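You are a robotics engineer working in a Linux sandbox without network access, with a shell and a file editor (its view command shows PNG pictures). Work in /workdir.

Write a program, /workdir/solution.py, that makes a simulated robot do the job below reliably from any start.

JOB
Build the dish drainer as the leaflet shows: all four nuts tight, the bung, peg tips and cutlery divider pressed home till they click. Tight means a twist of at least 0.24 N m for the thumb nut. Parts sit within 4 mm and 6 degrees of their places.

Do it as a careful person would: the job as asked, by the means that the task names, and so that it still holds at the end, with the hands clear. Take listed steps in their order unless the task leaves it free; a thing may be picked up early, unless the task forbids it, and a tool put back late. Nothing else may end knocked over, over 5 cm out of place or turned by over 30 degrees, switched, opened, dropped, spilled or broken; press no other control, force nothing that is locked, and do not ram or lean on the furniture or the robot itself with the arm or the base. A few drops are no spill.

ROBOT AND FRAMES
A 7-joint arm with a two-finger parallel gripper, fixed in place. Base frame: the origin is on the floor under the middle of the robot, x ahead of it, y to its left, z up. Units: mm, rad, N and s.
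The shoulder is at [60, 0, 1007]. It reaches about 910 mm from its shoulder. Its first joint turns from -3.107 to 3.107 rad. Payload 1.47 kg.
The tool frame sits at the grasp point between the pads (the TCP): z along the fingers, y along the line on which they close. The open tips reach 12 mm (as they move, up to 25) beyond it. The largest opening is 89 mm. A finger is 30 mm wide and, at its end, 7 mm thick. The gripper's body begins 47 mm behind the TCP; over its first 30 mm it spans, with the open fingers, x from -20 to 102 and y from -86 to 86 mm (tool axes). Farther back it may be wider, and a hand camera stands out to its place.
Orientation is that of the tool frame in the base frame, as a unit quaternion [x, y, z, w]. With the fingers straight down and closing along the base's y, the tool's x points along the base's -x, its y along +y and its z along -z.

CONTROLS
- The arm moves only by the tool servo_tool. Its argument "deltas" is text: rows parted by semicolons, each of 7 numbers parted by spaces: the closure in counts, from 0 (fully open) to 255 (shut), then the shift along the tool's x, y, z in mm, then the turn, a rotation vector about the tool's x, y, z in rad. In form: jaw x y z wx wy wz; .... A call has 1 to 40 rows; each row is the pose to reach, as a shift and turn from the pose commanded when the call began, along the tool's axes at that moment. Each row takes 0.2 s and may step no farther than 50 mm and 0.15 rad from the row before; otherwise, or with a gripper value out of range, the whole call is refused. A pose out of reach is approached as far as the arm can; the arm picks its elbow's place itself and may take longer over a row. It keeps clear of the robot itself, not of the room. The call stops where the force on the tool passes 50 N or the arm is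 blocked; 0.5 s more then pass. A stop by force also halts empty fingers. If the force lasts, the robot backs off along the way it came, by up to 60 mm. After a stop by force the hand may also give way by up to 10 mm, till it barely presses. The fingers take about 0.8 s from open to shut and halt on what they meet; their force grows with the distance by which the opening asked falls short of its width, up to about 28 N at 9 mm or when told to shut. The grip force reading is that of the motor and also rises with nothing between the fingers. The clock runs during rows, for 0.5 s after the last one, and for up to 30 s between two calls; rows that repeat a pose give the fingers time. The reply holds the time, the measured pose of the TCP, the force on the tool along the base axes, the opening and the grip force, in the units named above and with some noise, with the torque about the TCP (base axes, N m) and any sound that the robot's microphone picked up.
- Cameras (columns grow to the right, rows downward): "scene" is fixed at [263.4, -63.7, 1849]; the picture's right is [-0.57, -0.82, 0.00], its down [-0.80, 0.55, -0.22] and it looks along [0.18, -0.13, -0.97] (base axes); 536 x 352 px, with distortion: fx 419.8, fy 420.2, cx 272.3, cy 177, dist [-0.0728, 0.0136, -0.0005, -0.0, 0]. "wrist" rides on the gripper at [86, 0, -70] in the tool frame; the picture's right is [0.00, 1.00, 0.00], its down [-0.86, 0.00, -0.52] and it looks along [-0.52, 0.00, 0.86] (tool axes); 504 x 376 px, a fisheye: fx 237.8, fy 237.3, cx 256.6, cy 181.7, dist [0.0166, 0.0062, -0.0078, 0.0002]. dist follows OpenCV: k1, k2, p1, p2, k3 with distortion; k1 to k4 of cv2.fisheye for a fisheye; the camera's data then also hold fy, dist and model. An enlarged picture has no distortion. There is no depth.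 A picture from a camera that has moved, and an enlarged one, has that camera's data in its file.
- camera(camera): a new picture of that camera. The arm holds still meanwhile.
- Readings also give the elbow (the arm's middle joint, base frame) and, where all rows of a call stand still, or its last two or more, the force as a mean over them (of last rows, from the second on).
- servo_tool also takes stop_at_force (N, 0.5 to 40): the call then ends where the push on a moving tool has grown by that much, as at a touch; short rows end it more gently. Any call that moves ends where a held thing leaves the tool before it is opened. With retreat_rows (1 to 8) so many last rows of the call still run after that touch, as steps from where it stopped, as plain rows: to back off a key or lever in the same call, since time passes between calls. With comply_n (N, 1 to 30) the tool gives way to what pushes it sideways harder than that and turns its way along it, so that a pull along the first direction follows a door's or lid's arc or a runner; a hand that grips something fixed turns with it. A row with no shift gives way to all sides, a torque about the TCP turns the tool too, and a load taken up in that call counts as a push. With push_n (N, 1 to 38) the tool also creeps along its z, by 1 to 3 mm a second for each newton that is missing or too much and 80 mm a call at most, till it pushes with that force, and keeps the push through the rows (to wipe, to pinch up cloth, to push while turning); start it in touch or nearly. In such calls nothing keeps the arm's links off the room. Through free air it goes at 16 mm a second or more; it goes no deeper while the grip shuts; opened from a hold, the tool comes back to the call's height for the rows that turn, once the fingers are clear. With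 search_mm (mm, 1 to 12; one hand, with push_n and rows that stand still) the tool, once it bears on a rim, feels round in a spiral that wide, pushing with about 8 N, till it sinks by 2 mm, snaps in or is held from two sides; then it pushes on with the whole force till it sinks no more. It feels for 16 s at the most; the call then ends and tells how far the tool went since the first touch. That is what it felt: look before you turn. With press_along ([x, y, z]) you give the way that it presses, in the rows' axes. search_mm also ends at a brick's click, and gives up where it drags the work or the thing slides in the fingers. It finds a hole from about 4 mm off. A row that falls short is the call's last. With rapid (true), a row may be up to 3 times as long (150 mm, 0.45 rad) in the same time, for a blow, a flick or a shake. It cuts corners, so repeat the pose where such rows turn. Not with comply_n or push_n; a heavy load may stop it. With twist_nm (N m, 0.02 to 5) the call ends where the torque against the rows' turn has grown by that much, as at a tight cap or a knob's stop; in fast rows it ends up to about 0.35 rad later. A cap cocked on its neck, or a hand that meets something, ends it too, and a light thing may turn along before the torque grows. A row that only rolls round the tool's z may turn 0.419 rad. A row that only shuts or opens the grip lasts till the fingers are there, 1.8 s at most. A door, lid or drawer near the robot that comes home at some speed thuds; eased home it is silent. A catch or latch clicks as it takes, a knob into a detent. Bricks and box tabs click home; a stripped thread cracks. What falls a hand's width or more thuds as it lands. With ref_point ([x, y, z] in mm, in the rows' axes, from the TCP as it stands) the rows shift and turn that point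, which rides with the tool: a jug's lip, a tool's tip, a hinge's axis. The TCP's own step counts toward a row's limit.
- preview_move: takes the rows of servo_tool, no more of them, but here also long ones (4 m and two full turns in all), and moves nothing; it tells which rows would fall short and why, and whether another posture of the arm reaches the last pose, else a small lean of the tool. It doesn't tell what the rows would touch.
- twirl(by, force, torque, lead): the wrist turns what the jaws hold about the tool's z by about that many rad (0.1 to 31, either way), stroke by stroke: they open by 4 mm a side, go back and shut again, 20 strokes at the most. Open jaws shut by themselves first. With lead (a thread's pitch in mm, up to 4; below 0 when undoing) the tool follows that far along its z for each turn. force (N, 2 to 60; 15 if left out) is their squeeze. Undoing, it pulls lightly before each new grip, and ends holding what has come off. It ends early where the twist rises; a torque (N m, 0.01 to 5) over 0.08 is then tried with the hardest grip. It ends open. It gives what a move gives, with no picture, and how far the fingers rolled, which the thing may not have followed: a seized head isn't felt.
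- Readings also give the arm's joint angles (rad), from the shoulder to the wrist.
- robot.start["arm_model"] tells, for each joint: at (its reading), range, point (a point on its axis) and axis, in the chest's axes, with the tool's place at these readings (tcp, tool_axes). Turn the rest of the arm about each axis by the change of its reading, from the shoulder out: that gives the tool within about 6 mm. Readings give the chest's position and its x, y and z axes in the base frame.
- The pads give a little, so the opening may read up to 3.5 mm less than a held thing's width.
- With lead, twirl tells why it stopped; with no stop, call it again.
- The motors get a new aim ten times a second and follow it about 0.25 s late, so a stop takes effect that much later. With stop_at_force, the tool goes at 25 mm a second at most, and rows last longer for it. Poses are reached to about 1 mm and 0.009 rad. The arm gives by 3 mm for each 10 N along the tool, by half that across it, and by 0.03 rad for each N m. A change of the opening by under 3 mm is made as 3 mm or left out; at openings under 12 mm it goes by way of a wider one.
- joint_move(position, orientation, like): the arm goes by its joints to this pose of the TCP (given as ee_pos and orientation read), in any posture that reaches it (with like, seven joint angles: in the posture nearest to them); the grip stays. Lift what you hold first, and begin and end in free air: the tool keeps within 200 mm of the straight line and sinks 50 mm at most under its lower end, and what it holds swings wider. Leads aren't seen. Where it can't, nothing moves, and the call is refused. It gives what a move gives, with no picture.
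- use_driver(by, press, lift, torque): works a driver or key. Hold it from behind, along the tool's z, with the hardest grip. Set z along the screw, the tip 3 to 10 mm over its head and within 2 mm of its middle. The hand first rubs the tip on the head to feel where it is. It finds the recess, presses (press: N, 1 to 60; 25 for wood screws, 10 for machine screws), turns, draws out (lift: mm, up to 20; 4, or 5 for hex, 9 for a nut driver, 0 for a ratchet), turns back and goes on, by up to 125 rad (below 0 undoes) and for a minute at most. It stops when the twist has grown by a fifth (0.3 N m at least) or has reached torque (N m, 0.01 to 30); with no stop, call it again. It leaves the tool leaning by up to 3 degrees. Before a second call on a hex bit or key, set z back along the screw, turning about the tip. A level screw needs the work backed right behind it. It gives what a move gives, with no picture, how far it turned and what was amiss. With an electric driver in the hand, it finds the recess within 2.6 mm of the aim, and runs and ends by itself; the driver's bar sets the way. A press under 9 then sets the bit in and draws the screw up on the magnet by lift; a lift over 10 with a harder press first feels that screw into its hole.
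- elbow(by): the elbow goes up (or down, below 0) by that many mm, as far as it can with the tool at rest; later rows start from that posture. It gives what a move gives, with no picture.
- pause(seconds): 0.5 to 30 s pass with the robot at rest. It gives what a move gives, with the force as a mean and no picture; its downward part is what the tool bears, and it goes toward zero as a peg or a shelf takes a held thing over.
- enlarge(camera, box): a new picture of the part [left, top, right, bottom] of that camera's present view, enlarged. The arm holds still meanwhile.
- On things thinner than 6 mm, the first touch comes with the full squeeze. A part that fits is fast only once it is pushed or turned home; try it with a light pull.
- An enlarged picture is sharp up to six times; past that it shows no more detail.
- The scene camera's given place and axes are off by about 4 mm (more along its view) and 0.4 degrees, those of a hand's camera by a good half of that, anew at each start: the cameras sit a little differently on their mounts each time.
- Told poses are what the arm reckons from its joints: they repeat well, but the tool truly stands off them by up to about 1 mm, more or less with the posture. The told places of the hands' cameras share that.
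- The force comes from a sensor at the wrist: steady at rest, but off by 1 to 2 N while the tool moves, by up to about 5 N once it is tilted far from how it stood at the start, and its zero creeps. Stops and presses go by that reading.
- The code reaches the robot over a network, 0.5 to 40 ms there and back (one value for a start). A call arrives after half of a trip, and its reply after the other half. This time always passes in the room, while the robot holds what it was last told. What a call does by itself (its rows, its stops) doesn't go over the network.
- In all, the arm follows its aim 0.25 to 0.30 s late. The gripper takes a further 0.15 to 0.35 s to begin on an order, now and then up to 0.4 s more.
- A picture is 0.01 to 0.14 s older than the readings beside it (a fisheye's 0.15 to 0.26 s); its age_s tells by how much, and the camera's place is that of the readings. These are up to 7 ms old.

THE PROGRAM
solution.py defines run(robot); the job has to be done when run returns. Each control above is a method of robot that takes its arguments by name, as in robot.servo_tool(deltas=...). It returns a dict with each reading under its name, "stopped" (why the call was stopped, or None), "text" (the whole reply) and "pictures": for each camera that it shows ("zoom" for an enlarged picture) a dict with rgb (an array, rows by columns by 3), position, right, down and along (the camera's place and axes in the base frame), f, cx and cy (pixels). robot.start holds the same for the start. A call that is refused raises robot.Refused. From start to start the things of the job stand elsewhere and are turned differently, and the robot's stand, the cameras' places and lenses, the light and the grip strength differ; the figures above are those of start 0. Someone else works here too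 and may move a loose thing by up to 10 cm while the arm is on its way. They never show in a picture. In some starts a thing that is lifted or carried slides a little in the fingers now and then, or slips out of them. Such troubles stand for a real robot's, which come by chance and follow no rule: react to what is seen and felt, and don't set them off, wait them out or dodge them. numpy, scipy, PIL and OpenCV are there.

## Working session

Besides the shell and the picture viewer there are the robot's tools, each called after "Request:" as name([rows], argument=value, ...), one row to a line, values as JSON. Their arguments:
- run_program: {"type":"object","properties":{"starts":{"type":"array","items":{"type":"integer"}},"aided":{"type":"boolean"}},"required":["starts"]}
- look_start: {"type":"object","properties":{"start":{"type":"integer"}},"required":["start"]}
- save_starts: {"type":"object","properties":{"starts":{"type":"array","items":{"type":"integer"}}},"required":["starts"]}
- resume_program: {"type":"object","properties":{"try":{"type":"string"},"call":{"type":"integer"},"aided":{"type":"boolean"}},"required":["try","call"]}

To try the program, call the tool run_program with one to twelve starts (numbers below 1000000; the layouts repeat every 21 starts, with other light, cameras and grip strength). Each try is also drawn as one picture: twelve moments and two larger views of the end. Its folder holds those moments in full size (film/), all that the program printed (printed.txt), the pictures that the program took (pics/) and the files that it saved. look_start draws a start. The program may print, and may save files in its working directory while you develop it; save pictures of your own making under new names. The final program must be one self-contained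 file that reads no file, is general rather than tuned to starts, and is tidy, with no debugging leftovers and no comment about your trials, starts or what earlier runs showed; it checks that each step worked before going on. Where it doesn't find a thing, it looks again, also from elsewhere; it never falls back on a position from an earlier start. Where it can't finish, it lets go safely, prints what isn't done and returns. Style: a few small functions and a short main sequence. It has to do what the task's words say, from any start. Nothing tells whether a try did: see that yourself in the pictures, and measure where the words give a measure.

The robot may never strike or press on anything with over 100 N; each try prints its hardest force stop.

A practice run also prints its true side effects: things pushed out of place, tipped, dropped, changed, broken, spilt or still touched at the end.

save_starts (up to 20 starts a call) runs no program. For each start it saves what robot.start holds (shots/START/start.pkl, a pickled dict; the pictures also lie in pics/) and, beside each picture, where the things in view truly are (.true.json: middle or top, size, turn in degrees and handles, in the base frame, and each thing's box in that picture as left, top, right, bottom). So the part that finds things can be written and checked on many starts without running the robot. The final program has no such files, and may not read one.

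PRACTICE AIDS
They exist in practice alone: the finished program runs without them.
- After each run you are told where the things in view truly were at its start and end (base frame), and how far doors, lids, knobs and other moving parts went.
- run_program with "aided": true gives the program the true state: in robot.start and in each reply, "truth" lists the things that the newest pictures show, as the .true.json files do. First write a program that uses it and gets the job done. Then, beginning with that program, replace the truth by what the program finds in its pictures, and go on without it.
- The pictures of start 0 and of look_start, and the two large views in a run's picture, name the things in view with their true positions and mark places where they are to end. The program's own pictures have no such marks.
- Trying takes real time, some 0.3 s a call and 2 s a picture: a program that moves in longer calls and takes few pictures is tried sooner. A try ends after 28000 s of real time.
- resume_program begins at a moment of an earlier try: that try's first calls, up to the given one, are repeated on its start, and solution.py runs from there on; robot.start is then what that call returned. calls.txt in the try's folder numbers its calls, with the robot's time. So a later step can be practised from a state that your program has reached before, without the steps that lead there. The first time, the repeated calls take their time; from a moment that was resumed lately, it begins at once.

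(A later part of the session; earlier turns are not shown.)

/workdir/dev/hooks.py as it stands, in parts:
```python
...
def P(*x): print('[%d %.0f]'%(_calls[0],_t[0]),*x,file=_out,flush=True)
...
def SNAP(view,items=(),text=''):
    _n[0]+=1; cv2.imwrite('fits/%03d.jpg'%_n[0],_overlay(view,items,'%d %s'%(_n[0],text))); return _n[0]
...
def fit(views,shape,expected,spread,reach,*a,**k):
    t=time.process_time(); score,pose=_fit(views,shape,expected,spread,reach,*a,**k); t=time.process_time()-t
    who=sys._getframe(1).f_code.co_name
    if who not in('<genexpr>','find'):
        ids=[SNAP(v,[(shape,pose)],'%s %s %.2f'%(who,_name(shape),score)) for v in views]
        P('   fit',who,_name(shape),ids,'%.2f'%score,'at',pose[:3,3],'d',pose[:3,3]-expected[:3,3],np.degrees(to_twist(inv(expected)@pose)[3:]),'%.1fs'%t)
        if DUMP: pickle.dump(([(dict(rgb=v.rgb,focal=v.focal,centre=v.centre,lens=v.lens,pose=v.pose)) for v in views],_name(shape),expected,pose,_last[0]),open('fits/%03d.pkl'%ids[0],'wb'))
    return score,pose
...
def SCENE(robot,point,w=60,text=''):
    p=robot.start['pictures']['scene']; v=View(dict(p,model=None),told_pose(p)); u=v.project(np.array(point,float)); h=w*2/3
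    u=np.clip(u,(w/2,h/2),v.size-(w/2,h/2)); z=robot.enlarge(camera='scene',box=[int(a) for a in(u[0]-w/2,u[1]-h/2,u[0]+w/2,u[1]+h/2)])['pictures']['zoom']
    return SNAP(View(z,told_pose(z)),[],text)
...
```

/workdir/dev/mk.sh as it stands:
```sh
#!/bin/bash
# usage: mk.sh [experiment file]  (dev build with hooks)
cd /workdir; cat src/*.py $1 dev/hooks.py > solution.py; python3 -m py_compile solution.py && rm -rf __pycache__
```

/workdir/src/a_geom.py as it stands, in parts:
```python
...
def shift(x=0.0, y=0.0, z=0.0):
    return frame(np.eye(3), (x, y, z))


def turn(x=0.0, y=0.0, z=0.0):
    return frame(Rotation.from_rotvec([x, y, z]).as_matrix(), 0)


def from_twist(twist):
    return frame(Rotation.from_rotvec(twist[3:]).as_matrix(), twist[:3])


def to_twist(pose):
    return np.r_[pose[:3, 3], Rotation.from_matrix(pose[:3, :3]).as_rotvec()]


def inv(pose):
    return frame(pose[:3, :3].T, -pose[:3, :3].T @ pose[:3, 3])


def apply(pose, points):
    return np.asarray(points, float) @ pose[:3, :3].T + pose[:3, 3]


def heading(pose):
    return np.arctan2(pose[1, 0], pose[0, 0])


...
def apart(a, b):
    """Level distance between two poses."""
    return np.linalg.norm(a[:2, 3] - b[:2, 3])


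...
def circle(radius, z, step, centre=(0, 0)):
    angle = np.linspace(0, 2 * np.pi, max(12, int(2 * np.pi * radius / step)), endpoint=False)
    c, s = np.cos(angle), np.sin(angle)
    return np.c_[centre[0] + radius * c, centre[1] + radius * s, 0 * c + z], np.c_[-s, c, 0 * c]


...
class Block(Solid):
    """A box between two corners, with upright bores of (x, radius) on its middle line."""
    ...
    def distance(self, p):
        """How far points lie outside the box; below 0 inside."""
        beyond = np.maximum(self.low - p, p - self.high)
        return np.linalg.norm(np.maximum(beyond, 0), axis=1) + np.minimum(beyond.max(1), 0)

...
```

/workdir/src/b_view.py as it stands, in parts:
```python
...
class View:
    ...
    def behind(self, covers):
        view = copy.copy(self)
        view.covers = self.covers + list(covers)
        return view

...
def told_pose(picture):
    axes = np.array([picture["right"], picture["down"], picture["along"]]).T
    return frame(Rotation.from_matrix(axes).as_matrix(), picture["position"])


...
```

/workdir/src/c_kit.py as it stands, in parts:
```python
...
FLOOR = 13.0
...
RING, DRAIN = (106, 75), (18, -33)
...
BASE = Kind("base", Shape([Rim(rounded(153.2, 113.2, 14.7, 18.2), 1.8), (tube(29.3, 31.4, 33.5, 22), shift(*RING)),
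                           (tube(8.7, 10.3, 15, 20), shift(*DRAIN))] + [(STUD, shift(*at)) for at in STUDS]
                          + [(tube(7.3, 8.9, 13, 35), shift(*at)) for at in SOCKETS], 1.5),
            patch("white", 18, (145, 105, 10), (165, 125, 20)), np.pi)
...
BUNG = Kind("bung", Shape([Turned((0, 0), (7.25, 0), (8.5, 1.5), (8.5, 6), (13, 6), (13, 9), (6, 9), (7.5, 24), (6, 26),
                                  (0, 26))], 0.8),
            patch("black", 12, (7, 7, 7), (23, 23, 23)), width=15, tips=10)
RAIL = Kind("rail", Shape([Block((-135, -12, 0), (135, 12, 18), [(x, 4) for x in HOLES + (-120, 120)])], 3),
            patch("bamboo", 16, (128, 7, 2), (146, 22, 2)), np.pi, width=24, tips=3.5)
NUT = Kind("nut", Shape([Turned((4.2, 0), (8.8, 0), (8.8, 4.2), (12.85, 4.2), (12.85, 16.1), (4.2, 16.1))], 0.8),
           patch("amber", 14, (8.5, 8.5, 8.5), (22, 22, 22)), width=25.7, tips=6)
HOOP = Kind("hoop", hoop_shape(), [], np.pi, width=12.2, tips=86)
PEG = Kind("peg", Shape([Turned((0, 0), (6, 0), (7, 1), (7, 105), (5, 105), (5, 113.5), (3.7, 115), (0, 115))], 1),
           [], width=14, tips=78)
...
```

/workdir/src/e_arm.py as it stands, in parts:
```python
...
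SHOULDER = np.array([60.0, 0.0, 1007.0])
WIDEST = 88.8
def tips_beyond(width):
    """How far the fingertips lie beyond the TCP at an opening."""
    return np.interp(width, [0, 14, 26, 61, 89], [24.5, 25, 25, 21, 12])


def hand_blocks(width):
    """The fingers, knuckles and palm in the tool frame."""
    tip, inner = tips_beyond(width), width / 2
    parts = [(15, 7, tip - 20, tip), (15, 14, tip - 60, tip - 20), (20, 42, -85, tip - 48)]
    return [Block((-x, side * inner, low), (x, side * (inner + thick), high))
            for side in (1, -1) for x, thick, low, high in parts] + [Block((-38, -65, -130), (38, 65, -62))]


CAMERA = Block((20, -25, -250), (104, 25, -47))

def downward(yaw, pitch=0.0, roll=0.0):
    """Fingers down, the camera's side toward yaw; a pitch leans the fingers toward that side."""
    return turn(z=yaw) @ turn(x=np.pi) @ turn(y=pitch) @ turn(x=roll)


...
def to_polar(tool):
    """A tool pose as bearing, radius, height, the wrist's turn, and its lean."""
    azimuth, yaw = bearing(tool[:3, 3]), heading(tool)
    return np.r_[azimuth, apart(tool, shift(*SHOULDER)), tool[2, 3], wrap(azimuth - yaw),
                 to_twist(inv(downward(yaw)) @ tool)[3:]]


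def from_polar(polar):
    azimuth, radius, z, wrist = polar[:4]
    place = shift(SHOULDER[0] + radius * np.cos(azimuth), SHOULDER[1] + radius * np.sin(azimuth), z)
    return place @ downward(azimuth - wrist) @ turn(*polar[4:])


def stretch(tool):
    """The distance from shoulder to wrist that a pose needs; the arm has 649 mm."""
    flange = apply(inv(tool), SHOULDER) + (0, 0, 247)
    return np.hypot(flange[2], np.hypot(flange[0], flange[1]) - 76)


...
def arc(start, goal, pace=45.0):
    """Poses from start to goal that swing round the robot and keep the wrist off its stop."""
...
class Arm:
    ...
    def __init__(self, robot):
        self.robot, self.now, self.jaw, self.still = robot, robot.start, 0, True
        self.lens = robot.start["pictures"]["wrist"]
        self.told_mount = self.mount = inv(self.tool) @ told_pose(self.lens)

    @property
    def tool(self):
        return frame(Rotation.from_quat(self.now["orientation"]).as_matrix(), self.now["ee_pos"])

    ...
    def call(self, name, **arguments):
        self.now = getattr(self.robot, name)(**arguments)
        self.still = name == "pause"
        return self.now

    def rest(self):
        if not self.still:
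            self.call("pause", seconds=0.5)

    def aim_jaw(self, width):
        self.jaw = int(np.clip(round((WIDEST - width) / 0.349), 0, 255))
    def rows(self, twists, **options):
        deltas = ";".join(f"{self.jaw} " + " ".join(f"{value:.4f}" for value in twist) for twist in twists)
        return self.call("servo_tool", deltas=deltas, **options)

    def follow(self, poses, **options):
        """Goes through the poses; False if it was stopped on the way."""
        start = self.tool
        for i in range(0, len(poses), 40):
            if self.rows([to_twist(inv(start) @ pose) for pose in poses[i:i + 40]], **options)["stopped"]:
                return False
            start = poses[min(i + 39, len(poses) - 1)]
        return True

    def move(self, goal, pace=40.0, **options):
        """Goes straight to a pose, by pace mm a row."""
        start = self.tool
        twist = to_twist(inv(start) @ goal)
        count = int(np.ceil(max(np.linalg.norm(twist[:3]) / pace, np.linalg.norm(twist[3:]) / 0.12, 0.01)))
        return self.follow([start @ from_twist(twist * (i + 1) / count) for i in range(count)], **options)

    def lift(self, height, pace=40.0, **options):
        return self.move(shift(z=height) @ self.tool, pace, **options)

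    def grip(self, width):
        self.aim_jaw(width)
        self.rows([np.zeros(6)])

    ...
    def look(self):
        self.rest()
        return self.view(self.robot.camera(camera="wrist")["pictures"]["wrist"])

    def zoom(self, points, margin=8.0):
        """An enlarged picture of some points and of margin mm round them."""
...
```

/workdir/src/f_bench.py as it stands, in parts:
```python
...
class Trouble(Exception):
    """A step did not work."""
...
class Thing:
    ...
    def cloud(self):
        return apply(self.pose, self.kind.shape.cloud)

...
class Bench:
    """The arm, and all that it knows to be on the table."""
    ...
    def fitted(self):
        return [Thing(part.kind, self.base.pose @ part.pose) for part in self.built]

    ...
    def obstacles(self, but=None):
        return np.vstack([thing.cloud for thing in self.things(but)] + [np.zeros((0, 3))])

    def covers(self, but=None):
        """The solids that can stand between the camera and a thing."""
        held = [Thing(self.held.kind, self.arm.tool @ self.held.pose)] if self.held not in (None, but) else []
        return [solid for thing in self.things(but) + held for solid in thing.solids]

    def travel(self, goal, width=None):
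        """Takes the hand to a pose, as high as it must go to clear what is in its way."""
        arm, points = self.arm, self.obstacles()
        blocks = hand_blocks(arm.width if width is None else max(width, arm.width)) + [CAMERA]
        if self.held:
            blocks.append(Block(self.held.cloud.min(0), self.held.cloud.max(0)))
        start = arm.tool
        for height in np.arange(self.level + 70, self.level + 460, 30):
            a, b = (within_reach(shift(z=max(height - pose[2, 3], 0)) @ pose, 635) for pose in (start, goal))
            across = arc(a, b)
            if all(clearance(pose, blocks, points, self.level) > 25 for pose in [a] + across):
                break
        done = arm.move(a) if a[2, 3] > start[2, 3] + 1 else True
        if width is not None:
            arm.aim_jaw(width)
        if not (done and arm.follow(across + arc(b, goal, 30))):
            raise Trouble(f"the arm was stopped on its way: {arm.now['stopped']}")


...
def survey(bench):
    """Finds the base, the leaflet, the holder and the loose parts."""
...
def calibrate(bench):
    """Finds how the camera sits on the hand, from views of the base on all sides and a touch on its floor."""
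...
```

View /workdir/dev/t.png

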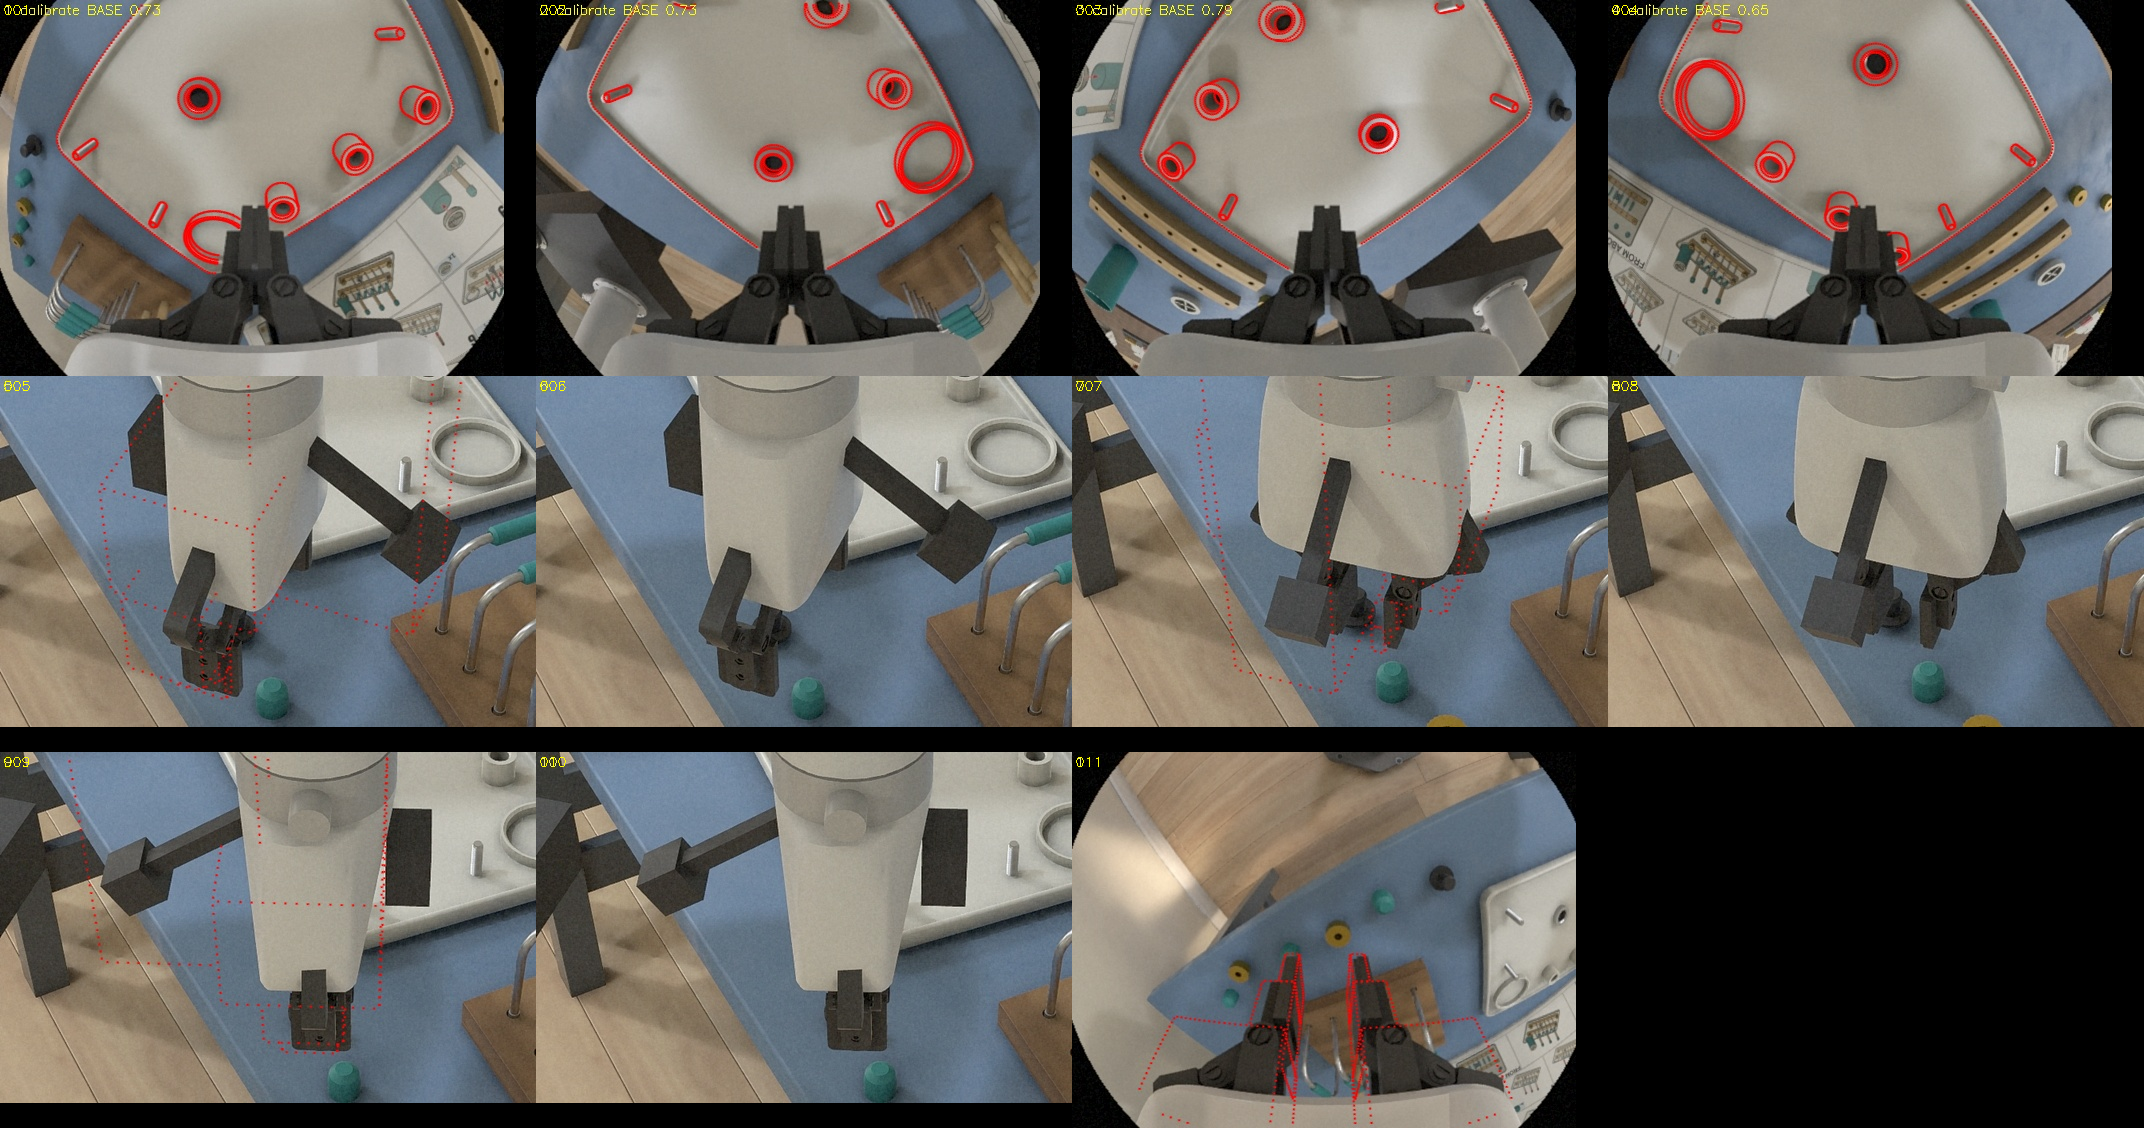

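```bash
cd /workdir && cat > dev/e5.py <<'EOF'
def run(robot):
    b=Bench(robot); arm=b.arm
    arm.follow(arc(arm.tool,from_polar([0.3,500,1050,0.9,0,0,0]))); arm.rest(); home=arm.tool; P('home',home[:3,3],heading(home))
    def rep(tag):
        e=arm.tool; P('R',tag,e[:3,3]-home[:3,3],to_twist(inv(home)@e)[:3],to_twist(inv(home)@e)[3:]*1e3,arm.now['joint angles'])
    for ax,st,n in [(0,.25,10),(0,-.25,6),(2,.25,8),(5,.002,10),(5,-.002,6),(3,.002,8)]:
        for i in range(n):
            t=np.zeros(6); t[ax]=st; arm.rows([t,t]); rep((ax,st))
    rng=np.random.default_rng(0); C=np.array([1,0,2,.016,0,.008])
    for k in range(10):
        t=np.r_[rng.normal(0,1,2),-8*(-1)**k,0,0,rng.normal(0,.01)]; C+=t; arm.rows([t]); arm.rest(); rep((C*[1,1,1,1e3,1e3,1e3]).round(2))
EOF
dev/mk.sh dev/e5.py
```

```text
(no output)
```

Request:
run_program(starts=[1], aided=true)

```text
start 1: the program ran to its end; ended at 73 s after 70 calls; force stops 0; side effects: none; picture: runs/010_start1/film.png
truly, at the start (base frame, mm): dish drainer base middle [427.0, 306.0, 761.0], turned -52.0 degrees; bamboo rail middle [324.0, 508.0, 749.0], turned 40.0 degrees; bamboo rail middle [270.0, 563.0, 749.0], turned 36.0 degrees; plate hoop middle [600.0, 112.0, 795.0], turned -50.0 degrees; plate hoop middle [623.0, 85.0, 795.0], turned -50.0 degrees; plate hoop middle [647.0, 58.0, 795.0], turned -50.0 degrees; plate hoop middle [667.0, 34.0, 795.0], turned -50.0 degrees; plate hoop middle [693.0, 3.0, 795.0], turned -50.0 degrees; glass peg middle [683.0, 170.0, 801.0], turned -50.0 degrees; glass peg middle [721.0, 124.0, 801.0], turned -50.0 degrees; glass peg middle [760.0, 78.0, 801.0], turned -50.0 degrees; cutlery cup middle [256.0, 672.0, 790.0], turned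 19.0 degrees; drain bung middle [432.0, 63.0, 753.0], turned 75.0 degrees; thumb nut middle [169.0, 429.0, 748.0], turned -139.0 degrees; thumb nut middle [78.0, 457.0, 748.0], turned 83.0 degrees; thumb nut middle [516.0, -22.0, 748.0], turned 11.0 degrees
truly, at the end (base frame, mm): dish drainer base middle [427.0, 306.0, 761.0], turned -52.0 degrees; bamboo rail middle [324.0, 508.0, 749.0], turned 40.0 degrees; bamboo rail middle [270.0, 563.0, 749.0], turned 36.0 degrees; plate hoop middle [600.0, 112.0, 795.0], turned -50.0 degrees; plate hoop middle [623.0, 85.0, 795.0], turned -50.0 degrees; plate hoop middle [647.0, 58.0, 795.0], turned -50.0 degrees; plate hoop middle [667.0, 34.0, 795.0], turned -50.0 degrees; plate hoop middle [693.0, 3.0, 795.0], turned -50.0 degrees; glass peg middle [683.0, 170.0, 801.0], turned -50.0 degrees; glass peg middle [721.0, 124.0, 801.0], turned -50.0 degrees; glass peg middle [760.0, 78.0, 801.0], turned -50.0 degrees; cutlery cup middle [256.0, 672.0, 790.0], turned 19.0 degrees; drain bung middle [432.0, 63.0, 753.0], turned 75.0 degrees; thumb nut middle [169.0, 429.0, 748.0], turned -139.0 degrees; thumb nut middle [78.0, 457.0, 748.0], turned 83.0 degrees; thumb nut middle [516.0, -22.0, 748.0], turned 11.0 degrees
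```

```bash
cd /workdir; grep "\] R \|home" runs/010_start1/out.txt | cut -d' ' -f4- | tr -s ' ' | cut -c1-170
```

```text
[ 537.7 147.9 1050.4] -0.6011152414367649
(0, 0.25) [0. 0. 0.] [0. 0. 0.] [0. 0. 0.] [0.494, 0.07, -0.204, 1.721, 0.016, 1.351, 0.89]
(0, 0.25) [0. 0. 0.] [0. 0. 0.] [0. 0. 0.] [0.494, 0.07, -0.202, 1.721, 0.016, 1.351, 0.89]
(0, 0.25) [0. 0. 0.] [0. 0. 0.] [0. 0. 0.] [0.494, 0.07, -0.202, 1.721, 0.016, 1.351, 0.89]
(0, 0.25) [0. 0. 0.] [0. 0. 0.] [0. 0. 0.] [0.496, 0.07, -0.202, 1.721, 0.016, 1.351, 0.89]
(0, 0.25) [ 1.2 -1. 0.1] [ 1.56 0.15 -0.1 ] [0. 0. 0.] [0.494, 0.073, -0.204, 1.716, 0.016, 1.353, 0.887]
(0, 0.25) [ 1.2 -0.9 0.1] [ 1.5 0.06 -0.1 ] [0. 0. 0.] [0.494, 0.073, -0.204, 1.716, 0.016, 1.353, 0.887]
(0, 0.25) [ 1.2 -0.9 0.1] [ 1.5 0.06 -0.1 ] [0. 0. 0.] [0.494, 0.073, -0.204, 1.716, 0.016, 1.353, 0.887]
(0, 0.25) [ 1.2 -0.9 0.1] [ 1.5 0.06 -0.1 ] [0. 0. 0.] [0.494, 0.073, -0.204, 1.716, 0.016, 1.353, 0.887]
(0, 0.25) [ 1.2 -0.9 0.1] [ 1.5 0.06 -0.1 ] [0. 0. 0.] [0.494, 0.073, -0.204, 1.716, 0.016, 1.353, 0.887]
(0, 0.25) [ 1.2 -0.9 0.1] [ 1.5 0.06 -0.1 ] [0. 0. 0.] [0.494, 0.073, -0.204, 1.716, 0.016, 1.353, 0.888]
(0, -0.25) [ 1.2 -0.9 0.1] [ 1.5 0.06 -0.1 ] [0. 0. 0.] [0.494, 0.073, -0.204, 1.716, 0.016, 1.353, 0.887]
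(0, -0.25) [ 1.2 -0.9 0.1] [ 1.5 0.06 -0.1 ] [0. 0. 0.] [0.494, 0.073, -0.204, 1.716, 0.016, 1.353, 0.887]
(0, -0.25) [ 1.2 -0.9 0.1] [ 1.5 0.06 -0.1 ] [0. 0. 0.] [0.494, 0.073, -0.204, 1.716, 0.016, 1.353, 0.887]
(0, -0.25) [ 1.2 -0.9 0.1] [ 1.5 0.06 -0.1 ] [0. 0. 0.] [0.494, 0.073, -0.204, 1.716, 0.016, 1.353, 0.888]
(0, -0.25) [ 1.2 -0.9 0.1] [ 1.5 0.06 -0.1 ] [0. 0. 0.] [0.494, 0.073, -0.204, 1.716, 0.016, 1.353, 0.887]
(0, -0.25) [ 1.2 -0.9 0.1] [ 1.5 0.06 -0.1 ] [0. 0. 0.] [0.494, 0.073, -0.204, 1.716, 0.016, 1.353, 0.887]
(2, 0.25) [ 1.2 -0.9 0.1] [ 1.5 0.06 -0.1 ] [0. 0. 0.] [0.494, 0.073, -0.204, 1.716, 0.016, 1.353, 0.887]
(2, 0.25) [ 0.3 -1.2 -1.2] [0.93 0.82 1.2 ] [0. 0. 0.] [0.494, 0.07, -0.204, 1.724, 0.016, 1.347, 0.888]
(2, 0.25) [ 0.3 -1.3 -1.2] [0.98 0.9 1.2 ] [0. 0. 0.] [0.494, 0.07, -0.204, 1.724, 0.016, 1.349, 0.888]
(2, 0.25) [ 0.3 -1.3 -1.2] [0.98 0.9 1.2 ] [0. 0. 0.] [0.494, 0.07, -0.204, 1.724, 0.016, 1.349, 0.888]
(2, 0.25) [ 0.3 -1.3 -1.2] [0.98 0.9 1.2 ] [0. 0. 0.] [0.494, 0.07, -0.204, 1.724, 0.016, 1.347, 0.888]
(2, 0.25) [ 0.3 -1.3 -1.2] [0.98 0.9 1.2 ] [0. 0. 0.] [0.494, 0.07, -0.204, 1.724, 0.016, 1.349, 0.888]
(2, 0.25) [ 0.3 -1.3 -1.2] [0.98 0.9 1.2 ] [0. 0. 0.] [0.494, 0.07, -0.204, 1.724, 0.016, 1.349, 0.888]
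(2, 0.25) [ 0. -1.2 -2.1] [0.68 0.99 2.1 ] [0. 0. 0.] [0.494, 0.07, -0.204, 1.726, 0.016, 1.346, 0.888]
(5, 0.002) [ 0. -1.2 -2.1] [0.68 0.99 2.1 ] [0. 0. 0.] [0.494, 0.07, -0.204, 1.726, 0.016, 1.346, 0.888]
(5, 0.002) [ 0. -1.2 -2.1] [0.68 0.99 2.1 ] [0. 0. 0.] [0.494, 0.07, -0.204, 1.726, 0.016, 1.346, 0.888]
(5, 0.002) [ 0. -1.2 -2.1] [0.68 0.99 2.1 ] [0. 0. 0.] [0.494, 0.07, -0.204, 1.726, 0.016, 1.346, 0.888]
(5, 0.002) [ 0. -1.2 -2.1] [0.68 0.99 2.1 ] [ 0. 0.01 10.14] [0.494, 0.07, -0.204, 1.726, 0.016, 1.346, 0.897]
(5, 0.002) [ 0. -1.2 -2.1] [0.68 0.99 2.1 ] [ 0. 0.01 10.14] [0.494, 0.07, -0.204, 1.726, 0.016, 1.346, 0.897]
(5, 0.002) [ 0. -1.2 -2.1] [0.68 0.99 2.1 ] [ 0. 0.01 10.14] [0.494, 0.07, -0.204, 1.726, 0.016, 1.346, 0.897]
(5, 0.002) [ 0. -1.2 -2.1] [0.68 0.99 2.1 ] [ 0. 0.01 10.14] [0.494, 0.07, -0.204, 1.726, 0.016, 1.346, 0.897]
(5, 0.002) [ 0. -1.2 -2.1] [0.68 0.99 2.1 ] [ 0. 0.01 10.14] [0.494, 0.07, -0.204, 1.726, 0.016, 1.346, 0.897]
(5, 0.002) [ 0. -0.3 -2.2] [0.17 0.25 2.2 ] [ 0.01 0.02 18.98] [0.496, 0.07, -0.202, 1.726, 0.016, 1.346, 0.908]
(5, 0.002) [ 0.1 -0.3 -2.2] [0.25 0.2 2.2 ] [ 0.01 0.02 18.98] [0.494, 0.07, -0.202, 1.726, 0.016, 1.346, 0.908]
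(5, -0.002) [ 0.1 -0.3 -2.2] [0.25 0.2 2.2 ] [ 0.01 0.02 18.98] [0.494, 0.07, -0.202, 1.726, 0.016, 1.346, 0.908]
(5, -0.002) [ 0.1 -0.3 -2.2] [0.25 0.2 2.2 ] [ 0.01 0.02 18.98] [0.494, 0.07, -0.202, 1.726, 0.016, 1.346, 0.908]
(5, -0.002) [ 0.1 -0.3 -2.2] [0.25 0.2 2.2 ] [ 0.01 0.02 18.98] [0.494, 0.07, -0.202, 1.726, 0.016, 1.346, 0.908]
(5, -0.002) [ 0.1 -0.3 -2.2] [0.25 0.2 2.2 ] [ 0. 0.01 10.14] [0.494, 0.07, -0.202, 1.726, 0.016, 1.346, 0.899]
(5, -0.002) [ 0.1 -0.4 -2.2] [0.31 0.28 2.2 ] [ 0. 0.01 10.14] [0.494, 0.07, -0.202, 1.726, 0.016, 1.346, 0.899]
(5, -0.002) [ 0.1 -0.3 -2.2] [0.25 0.2 2.2 ] [ 0. 0.01 10.14] [0.494, 0.07, -0.202, 1.726, 0.016, 1.346, 0.899]
(3, 0.002) [ 0.1 -0.3 -2.2] [0.25 0.2 2.2 ] [ 0. 0.01 10.14] [0.494, 0.07, -0.202, 1.726, 0.016, 1.346, 0.899]
(3, 0.002) [ 0.1 -0.4 -2.2] [0.31 0.28 2.2 ] [ 0. 0.01 10.14] [0.494, 0.07, -0.202, 1.726, 0.016, 1.346, 0.899]
(3, 0.002) [ 0.1 -0.3 -2.2] [0.25 0.2 2.2 ] [ 0. 0.01 10.14] [0.494, 0.07, -0.202, 1.726, 0.016, 1.346, 0.899]
(3, 0.002) [ 0.1 -0.3 -2.2] [0.25 0.2 2.2 ] [ 0. 0.01 10.14] [0.494, 0.07, -0.202, 1.726, 0.016, 1.346, 0.899]
(3, 0.002) [ 0.3 -0.9 -2.1] [0.76 0.58 2.1 ] [4.41 0.73 8.23] [0.492, 0.068, -0.204, 1.731, 0.019, 1.34, 0.895]
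(3, 0.002) [ 0.3 -0.8 -2.1] [0.7 0.49 2.1 ] [4.41 0.73 8.23] [0.492, 0.068, -0.204, 1.731, 0.019, 1.34, 0.895]
(3, 0.002) [ 0.3 -0.8 -2.1] [0.7 0.49 2.1 ] [4.41 0.73 8.23] [0.492, 0.068, -0.204, 1.731, 0.019, 1.34, 0.895]
(3, 0.002) [ 0.2 -1.1 -2.2] [0.79 0.8 2.2 ] [16.47 -0.91 8.23] [0.49, 0.059, -0.204, 1.742, 0.026, 1.328, 0.89]
[ 1.13 -0.13 -6. 16. 0. 14.4 ] [ 0.6 -1.1 6. ] [ 1.11 0.56 -6. ] [16.47 -0.91 8.23] [0.489, 0.059, -0.204, 1.719, 0.026, 1.351, 0.89]
[ 1.23 -0.67 2. 16. 0. 18.02] [ 0.5 -0.8 -1.7] [0.87 0.38 1.7 ] [16.47 -0.9 16.46] [0.489, 0.061, -0.204, 1.74, 0.026, 1.33, 0.899]
[ 2.53 0.28 -6. 16. 0. 10.98] [ 1.1 -1.7 5.8] [ 1.87 0.77 -5.8 ] [16.47 -0.91 8.23] [0.487, 0.061, -0.204, 1.717, 0.026, 1.351, 0.887]
[ 1.27 -0.34 2. 16. 0. 11.4 ] [ 0.6 -0.7 -1.5] [0.89 0.24 1.5 ] [16.47 -0.91 8.23] [0.487, 0.061, -0.202, 1.738, 0.026, 1.33, 0.89]
[-1.06 -0.56 -6. 16. 0. -1.06] [-1.4 1. 6.2] [-1.72 -0.04 -6.2 ] [16.47 -0.92 -1.92] [0.489, 0.056, -0.199, 1.723, 0.024, 1.351, 0.887]
[-1.79 -1.11 2. 16. 0. -4.23] [-1.5 1.8 -1.6] [-2.25 -0.63 1.6 ] [16.47 -0.92 -0. ] [0.489, 0.056, -0.197, 1.744, 0.024, 1.328, 0.888]
[-1.38 -0.06 -6. 16. 0. -5.51] [-1.4 0.8 5.8] [-1.61 0.12 -5.8 ] [ 18.37 -1.52 -10.74] [0.487, 0.056, -0.197, 1.723, 0.024, 1.349, 0.878]
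[-0.01 -0.73 2. 16. 0. -2. ] [-0.2 0.3 -1.8] [-0.33 -0.13 1.8 ] [16.47 -0.92 -0. ] [0.485, 0.061, -0.197, 1.74, 0.024, 1.332, 0.883]
[ 0.89 -0.64 -6. 16. 0. -9.43] [ 0.5 -0.5 6. ] [ 0.69 0.12 -6. ] [ 16.46 -0.93 -10.74] [0.483, 0.063, -0.197, 1.716, 0.026, 1.353, 0.873]
[-0.03 -1.09 2. 16. 0. -7.23] [ 0.3 1.1 -1.3] [-0.37 -1.07 1.3 ] [ 16.46 -0.93 -10.74] [0.485, 0.063, -0.195, 1.735, 0.026, 1.332, 0.874]
```

```bash
cd /workdir && python3 - <<'EOF'
s=open('src/e_arm.py').read()
s=s.replace("CAMERA = Block((20, -25, -250), (104, 25, -47))","CAMERA = Block((20, -18, -250), (108, 18, -60))")
s=s.replace("(15, 14, tip - 60, tip - 20)","(15, 15, tip - 60, tip - 20)")
s=s.replace('''        self.told_mount = self.mount = inv(self.tool) @ told_pose(self.lens)
''','''        self.told_mount = self.mount = inv(self.tool) @ told_pose(self.lens)
        self.aim = self.tool  # the pose last commanded, which the tool only reaches to about 1 mm
''')
s=s.replace('''        self.still = name == "pause"
        return self.now
''','''        self.still = name == "pause"
        off = to_twist(inv(self.aim) @ self.tool)
        if np.abs(off[:3]).max() > 2 or np.abs(off[3:]).max() > 0.015:
            self.aim = self.tool
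        elif self.still:
            self.aim = self.aim @ from_twist(0.3 * off)
        return self.now
''')
s=s.replace('''        return self.call("servo_tool", deltas=deltas, **options)
''','''        self.aim = self.aim @ from_twist(twists[-1])
        if self.call("servo_tool", deltas=deltas, **options)["stopped"]:
            self.aim = self.tool
        return self.now
''')
s=s.replace('''        start = self.tool
        for i in range(0, len(poses), 40):
            if self.rows([to_twist(inv(start) @ pose) for pose in poses[i:i + 40]], **options)["stopped"]:
                return False
            start = poses[min(i + 39, len(poses) - 1)]
''','''        for i in range(0, len(poses), 40):
            if self.rows([to_twist(inv(self.aim) @ pose) for pose in poses[i:i + 40]], **options)["stopped"]:
                return False
''')
s=s.replace('''        start = self.tool
        twist = to_twist''','''        start = self.aim
        twist = to_twist''').replace("self.move(shift(z=height) @ self.tool, pace","self.move(shift(z=height) @ self.aim, pace")
open('src/e_arm.py','w').write(s)
s=open('src/f_bench.py').read()
s=s.replace("        start = arm.tool\n","        start = arm.aim\n")
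open('src/f_bench.py','w').write(s)
EOF
cat > src/g_pick.py <<'EOF'
# ---------------------------------------------------------------- picking

COLUMN = np.vstack([circle(100, SHOULDER[2] + z, 15, SHOULDER[:2])[0] for z in range(-260, 100, 20)])


def opening(kind):
    return min(kind.width + {HOOP: 7, RAIL: 14}.get(kind, 16), WIDEST)


def grasps(kind):
    """The tool poses, in a part's frame, at which it can be gripped."""
    long = kind.period == np.pi
    yaws = (0, np.pi) if long else np.arange(24) * np.pi / 12
    pitches = (0,) if kind is NUT else (0, 0.15, 0.3, 0.45, 0.6, -0.15, -0.3, -0.45)
    for yaw, pitch, roll in itertools.product(yaws, pitches, (0, -0.12, 0.12, -0.24, 0.24) if long else (0,)):
        aside = 0 if long else np.clip(25 * pitch, -8, 8)
        height = kind.tips + (15 - abs(aside)) * abs(np.sin(pitch)) + kind.width / 2 * abs(roll)
        yield shift(z=height) @ downward(yaw, pitch, roll) @ shift(aside, 0, -tips_beyond(kind.width))


def turns(kind):
    """The turns about its upright that leave a part as it was."""
    return [turn(z=angle) for angle in np.arange(0, 2 * np.pi - 0.01, kind.period or np.pi / 12)]


def effort(tool, width, points):
    """How awkward a pose of the hand is; infinite if it cannot be taken."""
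    polar = to_polar(tool)
    if stretch(tool) > 635 or abs(polar[3]) > 2.8:
        return np.inf
    near = apply(inv(tool), points[np.linalg.norm(points[:, :2] - tool[:2, 3], axis=1) < 180])
    room = np.array([block.distance(near).min(initial=30) for block in hand_blocks(width) + [CAMERA]])
    if room.min() < 0.5:
        return np.inf
    crowding = (np.r_[1, 2, 6, 1, 2, 6, 10, 10] / (room + 1)).sum()
    return crowding + 4 * np.linalg.norm(polar[4:]) + 0.15 * abs(polar[3]) + max(stretch(tool) - 605, 0) / 20


def best_seat(kind, seat, grasp, points):
    """The least effort with which a part can be set in a seat, and the seat turned to suit."""
    return min(((effort(seat @ spin @ grasp, kind.width + 6, points), seat @ spin) for spin in turns(kind)), key=first)


def best_grasp(bench, part, seat):
    points = np.r_[bench.obstacles(part), COLUMN]
    options = sorted(((effort(part.pose @ grasp, opening(part.kind), points), grasp)
                      for grasp in grasps(part.kind)), key=first)
    best = np.inf, None
    for cost, grasp in options[:40]:
        if cost < best[0]:
            best = min(best, (cost + best_seat(part.kind, seat, grasp, points)[0], grasp), key=first)
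    if best[1] is None:
        raise Trouble(f"the {part.kind.name} is out of reach or hemmed in")
    return best[1]


def sight(bench, part, reach):
    """Looks closely at a loose part and corrects its pose; False if it is not there."""
    kind, arm = part.kind, bench.arm
    if kind is RAIL:
        view = arm.look()
    else:
        view = arm.zoom(part.cloud[part.cloud[:, 2] > part.cloud[:, 2].max() - 45], reach + 4)
    sway = {HOOP: (0.08, 0.005), PEG: (0.02, 0.02)}.get(kind, (0, 0))
    spread = (*[1.5 if kind in (HOOP, PEG) else reach] * 2, 0, *sway, 0.05 * bool(kind.period))
    score, pose = fit([view.behind(bench.covers(part))], kind.shape, part.pose, spread, reach)
    if score > 0.4:
        part.pose = pose
    return score > 0.4


def upright(pose, height):
    """The pose stood up straight about its point at this height."""
    return shift(*apply(pose, (0, 0, height))) @ turn(z=heading(pose)) @ shift(z=-height)


def pick(bench, part, seat):
    """Takes a loose part, in a grasp that also suits its seat."""
    kind, arm = part.kind, bench.arm
    grasp = best_grasp(bench, part, seat)
    over = shift(z=kind.shape.cloud[:, 2].max() - kind.tips + 10)
    bench.travel(over @ upright(part.pose, kind.tips) @ grasp, opening(kind))
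    if not sight(bench, part, 12):
        raise Trouble(f"the {kind.name} is not where it was")
    goal = upright(part.pose, kind.tips) @ grasp
    arm.move(shift(z=-5) @ over @ goal)
    if not arm.move(goal, 5, stop_at_force=8):
        raise Trouble(f"the fingers met something on their way to the {kind.name}")
    sight(bench, part, 3)
    arm.grip(0)
    if not kind.width - 5 < arm.width < kind.width + 2:
        raise Trouble(f"the fingers missed the {kind.name}")
    bench.loose.remove(part)
    bench.held = Thing(kind, inv(arm.tool) @ part.pose)
    middle = apply(bench.held.pose, (0, 0, kind.tips + 5))
    bench.held.pose = shift(y=-middle[1]) @ bench.held.pose
    arm.lift(30, 10)


def sight_held(bench):
    """Looks at the part in the fingers and corrects its pose; False if it is not there."""
    held, arm = bench.held, bench.arm
    arm.rest()
    expected = arm.tool @ held.pose
    view = arm.look() if held.kind is RAIL else arm.zoom(apply(expected, held.kind.shape.cloud), 5)
    about = arm.tool @ shift(z=tips_beyond(arm.width) - 8)
    spread = (2, 0.5, 2, 0.03, 0.05, 0.02 * bool(held.kind.period))
    score, pose = fit([view], held.kind.shape, expected, spread, 4, about, plane=arm.tool[:3, :2].T)
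    if score > 0.35:
        held.pose = inv(arm.tool) @ pose
    return score > 0.35


def sight_base(bench, seat):
    """Corrects the base's pose from where the hand is now; False if it is not there."""
    arm, base = bench.arm, bench.base
    views = [arm.look(), arm.zoom(apply(seat, [(0, 0, 10)]), 35)]
    views = [view.behind(bench.covers(base)) for view in views]
    score, pose = fit(views, BASE.shape, base.pose, (3, 3, 0.2, 0, 0, 0.01), 6)
    if score > 0.35:
        base.pose = pose
    return score > 0.35


EOF
cat >> dev/hooks.py <<'EOF'
_KINDS={v.name:v for v in list(globals().values()) if isinstance(v,Kind)}
def SAVE(b,tag):
    T=lambda t:t and (t.kind.name,t.pose)
    pickle.dump(dict(mount=b.arm.mount,told=b.arm.told_mount,lens=b.arm.lens,jaw=b.arm.jaw,aim=b.arm.aim,level=b.level,base=T(b.base),holder=T(b.holder),leaflet=T(b.leaflet),held=T(b.held),
        loose=[T(t) for t in b.loose],built=[T(t) for t in b.built],call=_calls[0],scene=_scene[0]),open('state_%d.pkl'%_calls[0],'wb')); P('STATE',tag)
_scene=[None]
def LOAD(robot,path):
    d=pickle.load(open(path,'rb')); robot.start=dict(robot.start,pictures=dict(wrist=d['lens'],scene=d['scene'])); b=Bench(robot); a=b.arm; _scene[0]=d['scene']
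    T=lambda t:t and Thing(_KINDS[t[0]],t[1])
    a.mount,a.told_mount,a.jaw,a.aim,a.still=d['mount'],d['told'],d['jaw'],d['aim'],False; b.level=d['level']; _calls[0]=d['call']
    b.base,b.holder,b.leaflet,b.held=T(d['base']),T(d['holder']),T(d['leaflet']),T(d['held']); b.loose=[T(t) for t in d['loose']]; b.built=[T(t) for t in d['built']]
    return b
_run2=run
def run(robot):
    _scene[0]=robot.start.get('pictures',{}).get('scene'); _run2(robot)
EOF
cat > dev/x_common.py <<'EOF'
def TRUTH(b,name):
    P('truth',[(t['centre'],t['yaw'],t['tilt']) for t in b.arm.now.get('truth',[]) if name in t['name']])
def hover(b,seat,gap):
    arm,kind=b.arm,b.held.kind
    pts=np.r_[b.obstacles(),COLUMN]
    local=inv(b.base.pose)@best_seat(kind,b.base.pose@seat,inv(b.held.pose),pts)[1]
    goal=lambda z:shift(z=z)@b.base.pose@local@inv(b.held.pose)
    b.travel(goal(gap+10)); sight_held(b); sight_base(b,b.base.pose@local); arm.move(goal(gap))
    return local,goal
def state(b,local,tag):
    e=to_twist(inv(b.base.pose@local)@b.arm.tool@b.held.pose); P(tag,'part in seat frame',e[:3],np.degrees(e[3:]))
def drop(b,local):
    arm=b.arm; k=b.held.kind; arm.grip(k.width+8); arm.lift(45,15); b.built.append(Thing(k,local)); b.held=None
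    p=b.fitted()[-1]; v=arm.look() if k is RAIL else arm.zoom(p.cloud); SNAP(v)
    fit([v],k.shape,p.pose,(.3,.3,5,.03,.03,.02),3)
def nearest(b,kind): return min((t for t in b.loose if t.kind is kind),key=lambda t:apart(t.pose,b.base.pose))
EOF
cat > dev/e6.py <<'EOF'
def run(robot):
    b=Bench(robot); arm=b.arm
    survey(b); calibrate(b); SAVE(b,'calibrated')
    seat=shift(*DRAIN,14); pick(b,nearest(b,BUNG),b.base.pose@seat); sight_held(b)
    local,goal=hover(b,seat,9); state(b,local,'hover'); SAVE(b,'bung hover')
    arm.move(goal(-3),1.5,stop_at_force=4); state(b,local,'touch')
    arm.move(goal(-15),1.5,stop_at_force=39); state(b,local,'pressed'); sight_held(b); state(b,local,'pressed')
    drop(b,local); SAVE(b,'bung done')
    for y in (12,-78):
        seat=shift(0,y,FLOOR); pick(b,nearest(b,RAIL),b.base.pose@seat); sight_held(b)
        local,goal=hover(b,seat,33); state(b,local,'hover'); SAVE(b,'rail hover')
        SCENE(robot,apply(b.base.pose,(120,y,42)),50)
        arm.move(goal(-3),1.5,stop_at_force=8); state(b,local,'touch'); sight_held(b); state(b,local,'touch')
        SCENE(robot,apply(b.base.pose,(120,y,42)),50)
        drop(b,local); SAVE(b,'rail done')
EOF
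dev/mk.sh "dev/x_common.py dev/e6.py"
```

```text
(no output)
```

Request:
run_program(starts=[1], aided=true)

```text
start 1: the program ran to its end; ended at 139 s after 110 calls; force stops 0; side effects: none; picture: runs/011_start1/film.png
truly, at the start (base frame, mm): dish drainer base middle [427.0, 306.0, 761.0], turned -52.0 degrees; bamboo rail middle [324.0, 508.0, 749.0], turned 40.0 degrees; bamboo rail middle [270.0, 563.0, 749.0], turned 36.0 degrees; plate hoop middle [600.0, 112.0, 795.0], turned -50.0 degrees; plate hoop middle [623.0, 85.0, 795.0], turned -50.0 degrees; plate hoop middle [647.0, 58.0, 795.0], turned -50.0 degrees; plate hoop middle [667.0, 34.0, 795.0], turned -50.0 degrees; plate hoop middle [693.0, 3.0, 795.0], turned -50.0 degrees; glass peg middle [683.0, 170.0, 801.0], turned -50.0 degrees; glass peg middle [721.0, 124.0, 801.0], turned -50.0 degrees; glass peg middle [760.0, 78.0, 801.0], turned -50.0 degrees; cutlery cup middle [256.0, 672.0, 790.0], turned 19.0 degrees; drain bung middle [432.0, 63.0, 753.0], turned 75.0 degrees; thumb nut middle [169.0, 429.0, 748.0], turned -139.0 degrees; thumb nut middle [78.0, 457.0, 748.0], turned 83.0 degrees; thumb nut middle [516.0, -22.0, 748.0], turned 11.0 degrees
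truly, at the end (base frame, mm): dish drainer base middle [427.0, 306.0, 761.0], turned -52.0 degrees; bamboo rail middle [437.0, 313.0, 762.0], turned -52.0 degrees; bamboo rail middle [327.0, 306.0, 783.0], turned 128.0 degrees; plate hoop middle [600.0, 112.0, 795.0], turned -50.0 degrees; plate hoop middle [623.0, 85.0, 795.0], turned -50.0 degrees; plate hoop middle [647.0, 58.0, 795.0], turned -50.0 degrees; plate hoop middle [667.0, 34.0, 795.0], turned -50.0 degrees; plate hoop middle [693.0, 3.0, 795.0], turned -50.0 degrees; glass peg middle [683.0, 170.0, 801.0], turned -50.0 degrees; glass peg middle [721.0, 124.0, 801.0], turned -50.0 degrees; glass peg middle [760.0, 78.0, 801.0], turned -50.0 degrees; cutlery cup middle [256.0, 672.0, 790.0], turned 19.0 degrees; drain bung middle [412.0, 272.0, 767.0], turned 97.0 degrees; thumb nut middle [169.0, 429.0, 748.0], turned -139.0 degrees; thumb nut middle [78.0, 457.0, 748.0], turned 83.0 degrees; thumb nut middle [516.0, -22.0, 748.0], turned 11.0 degrees
```

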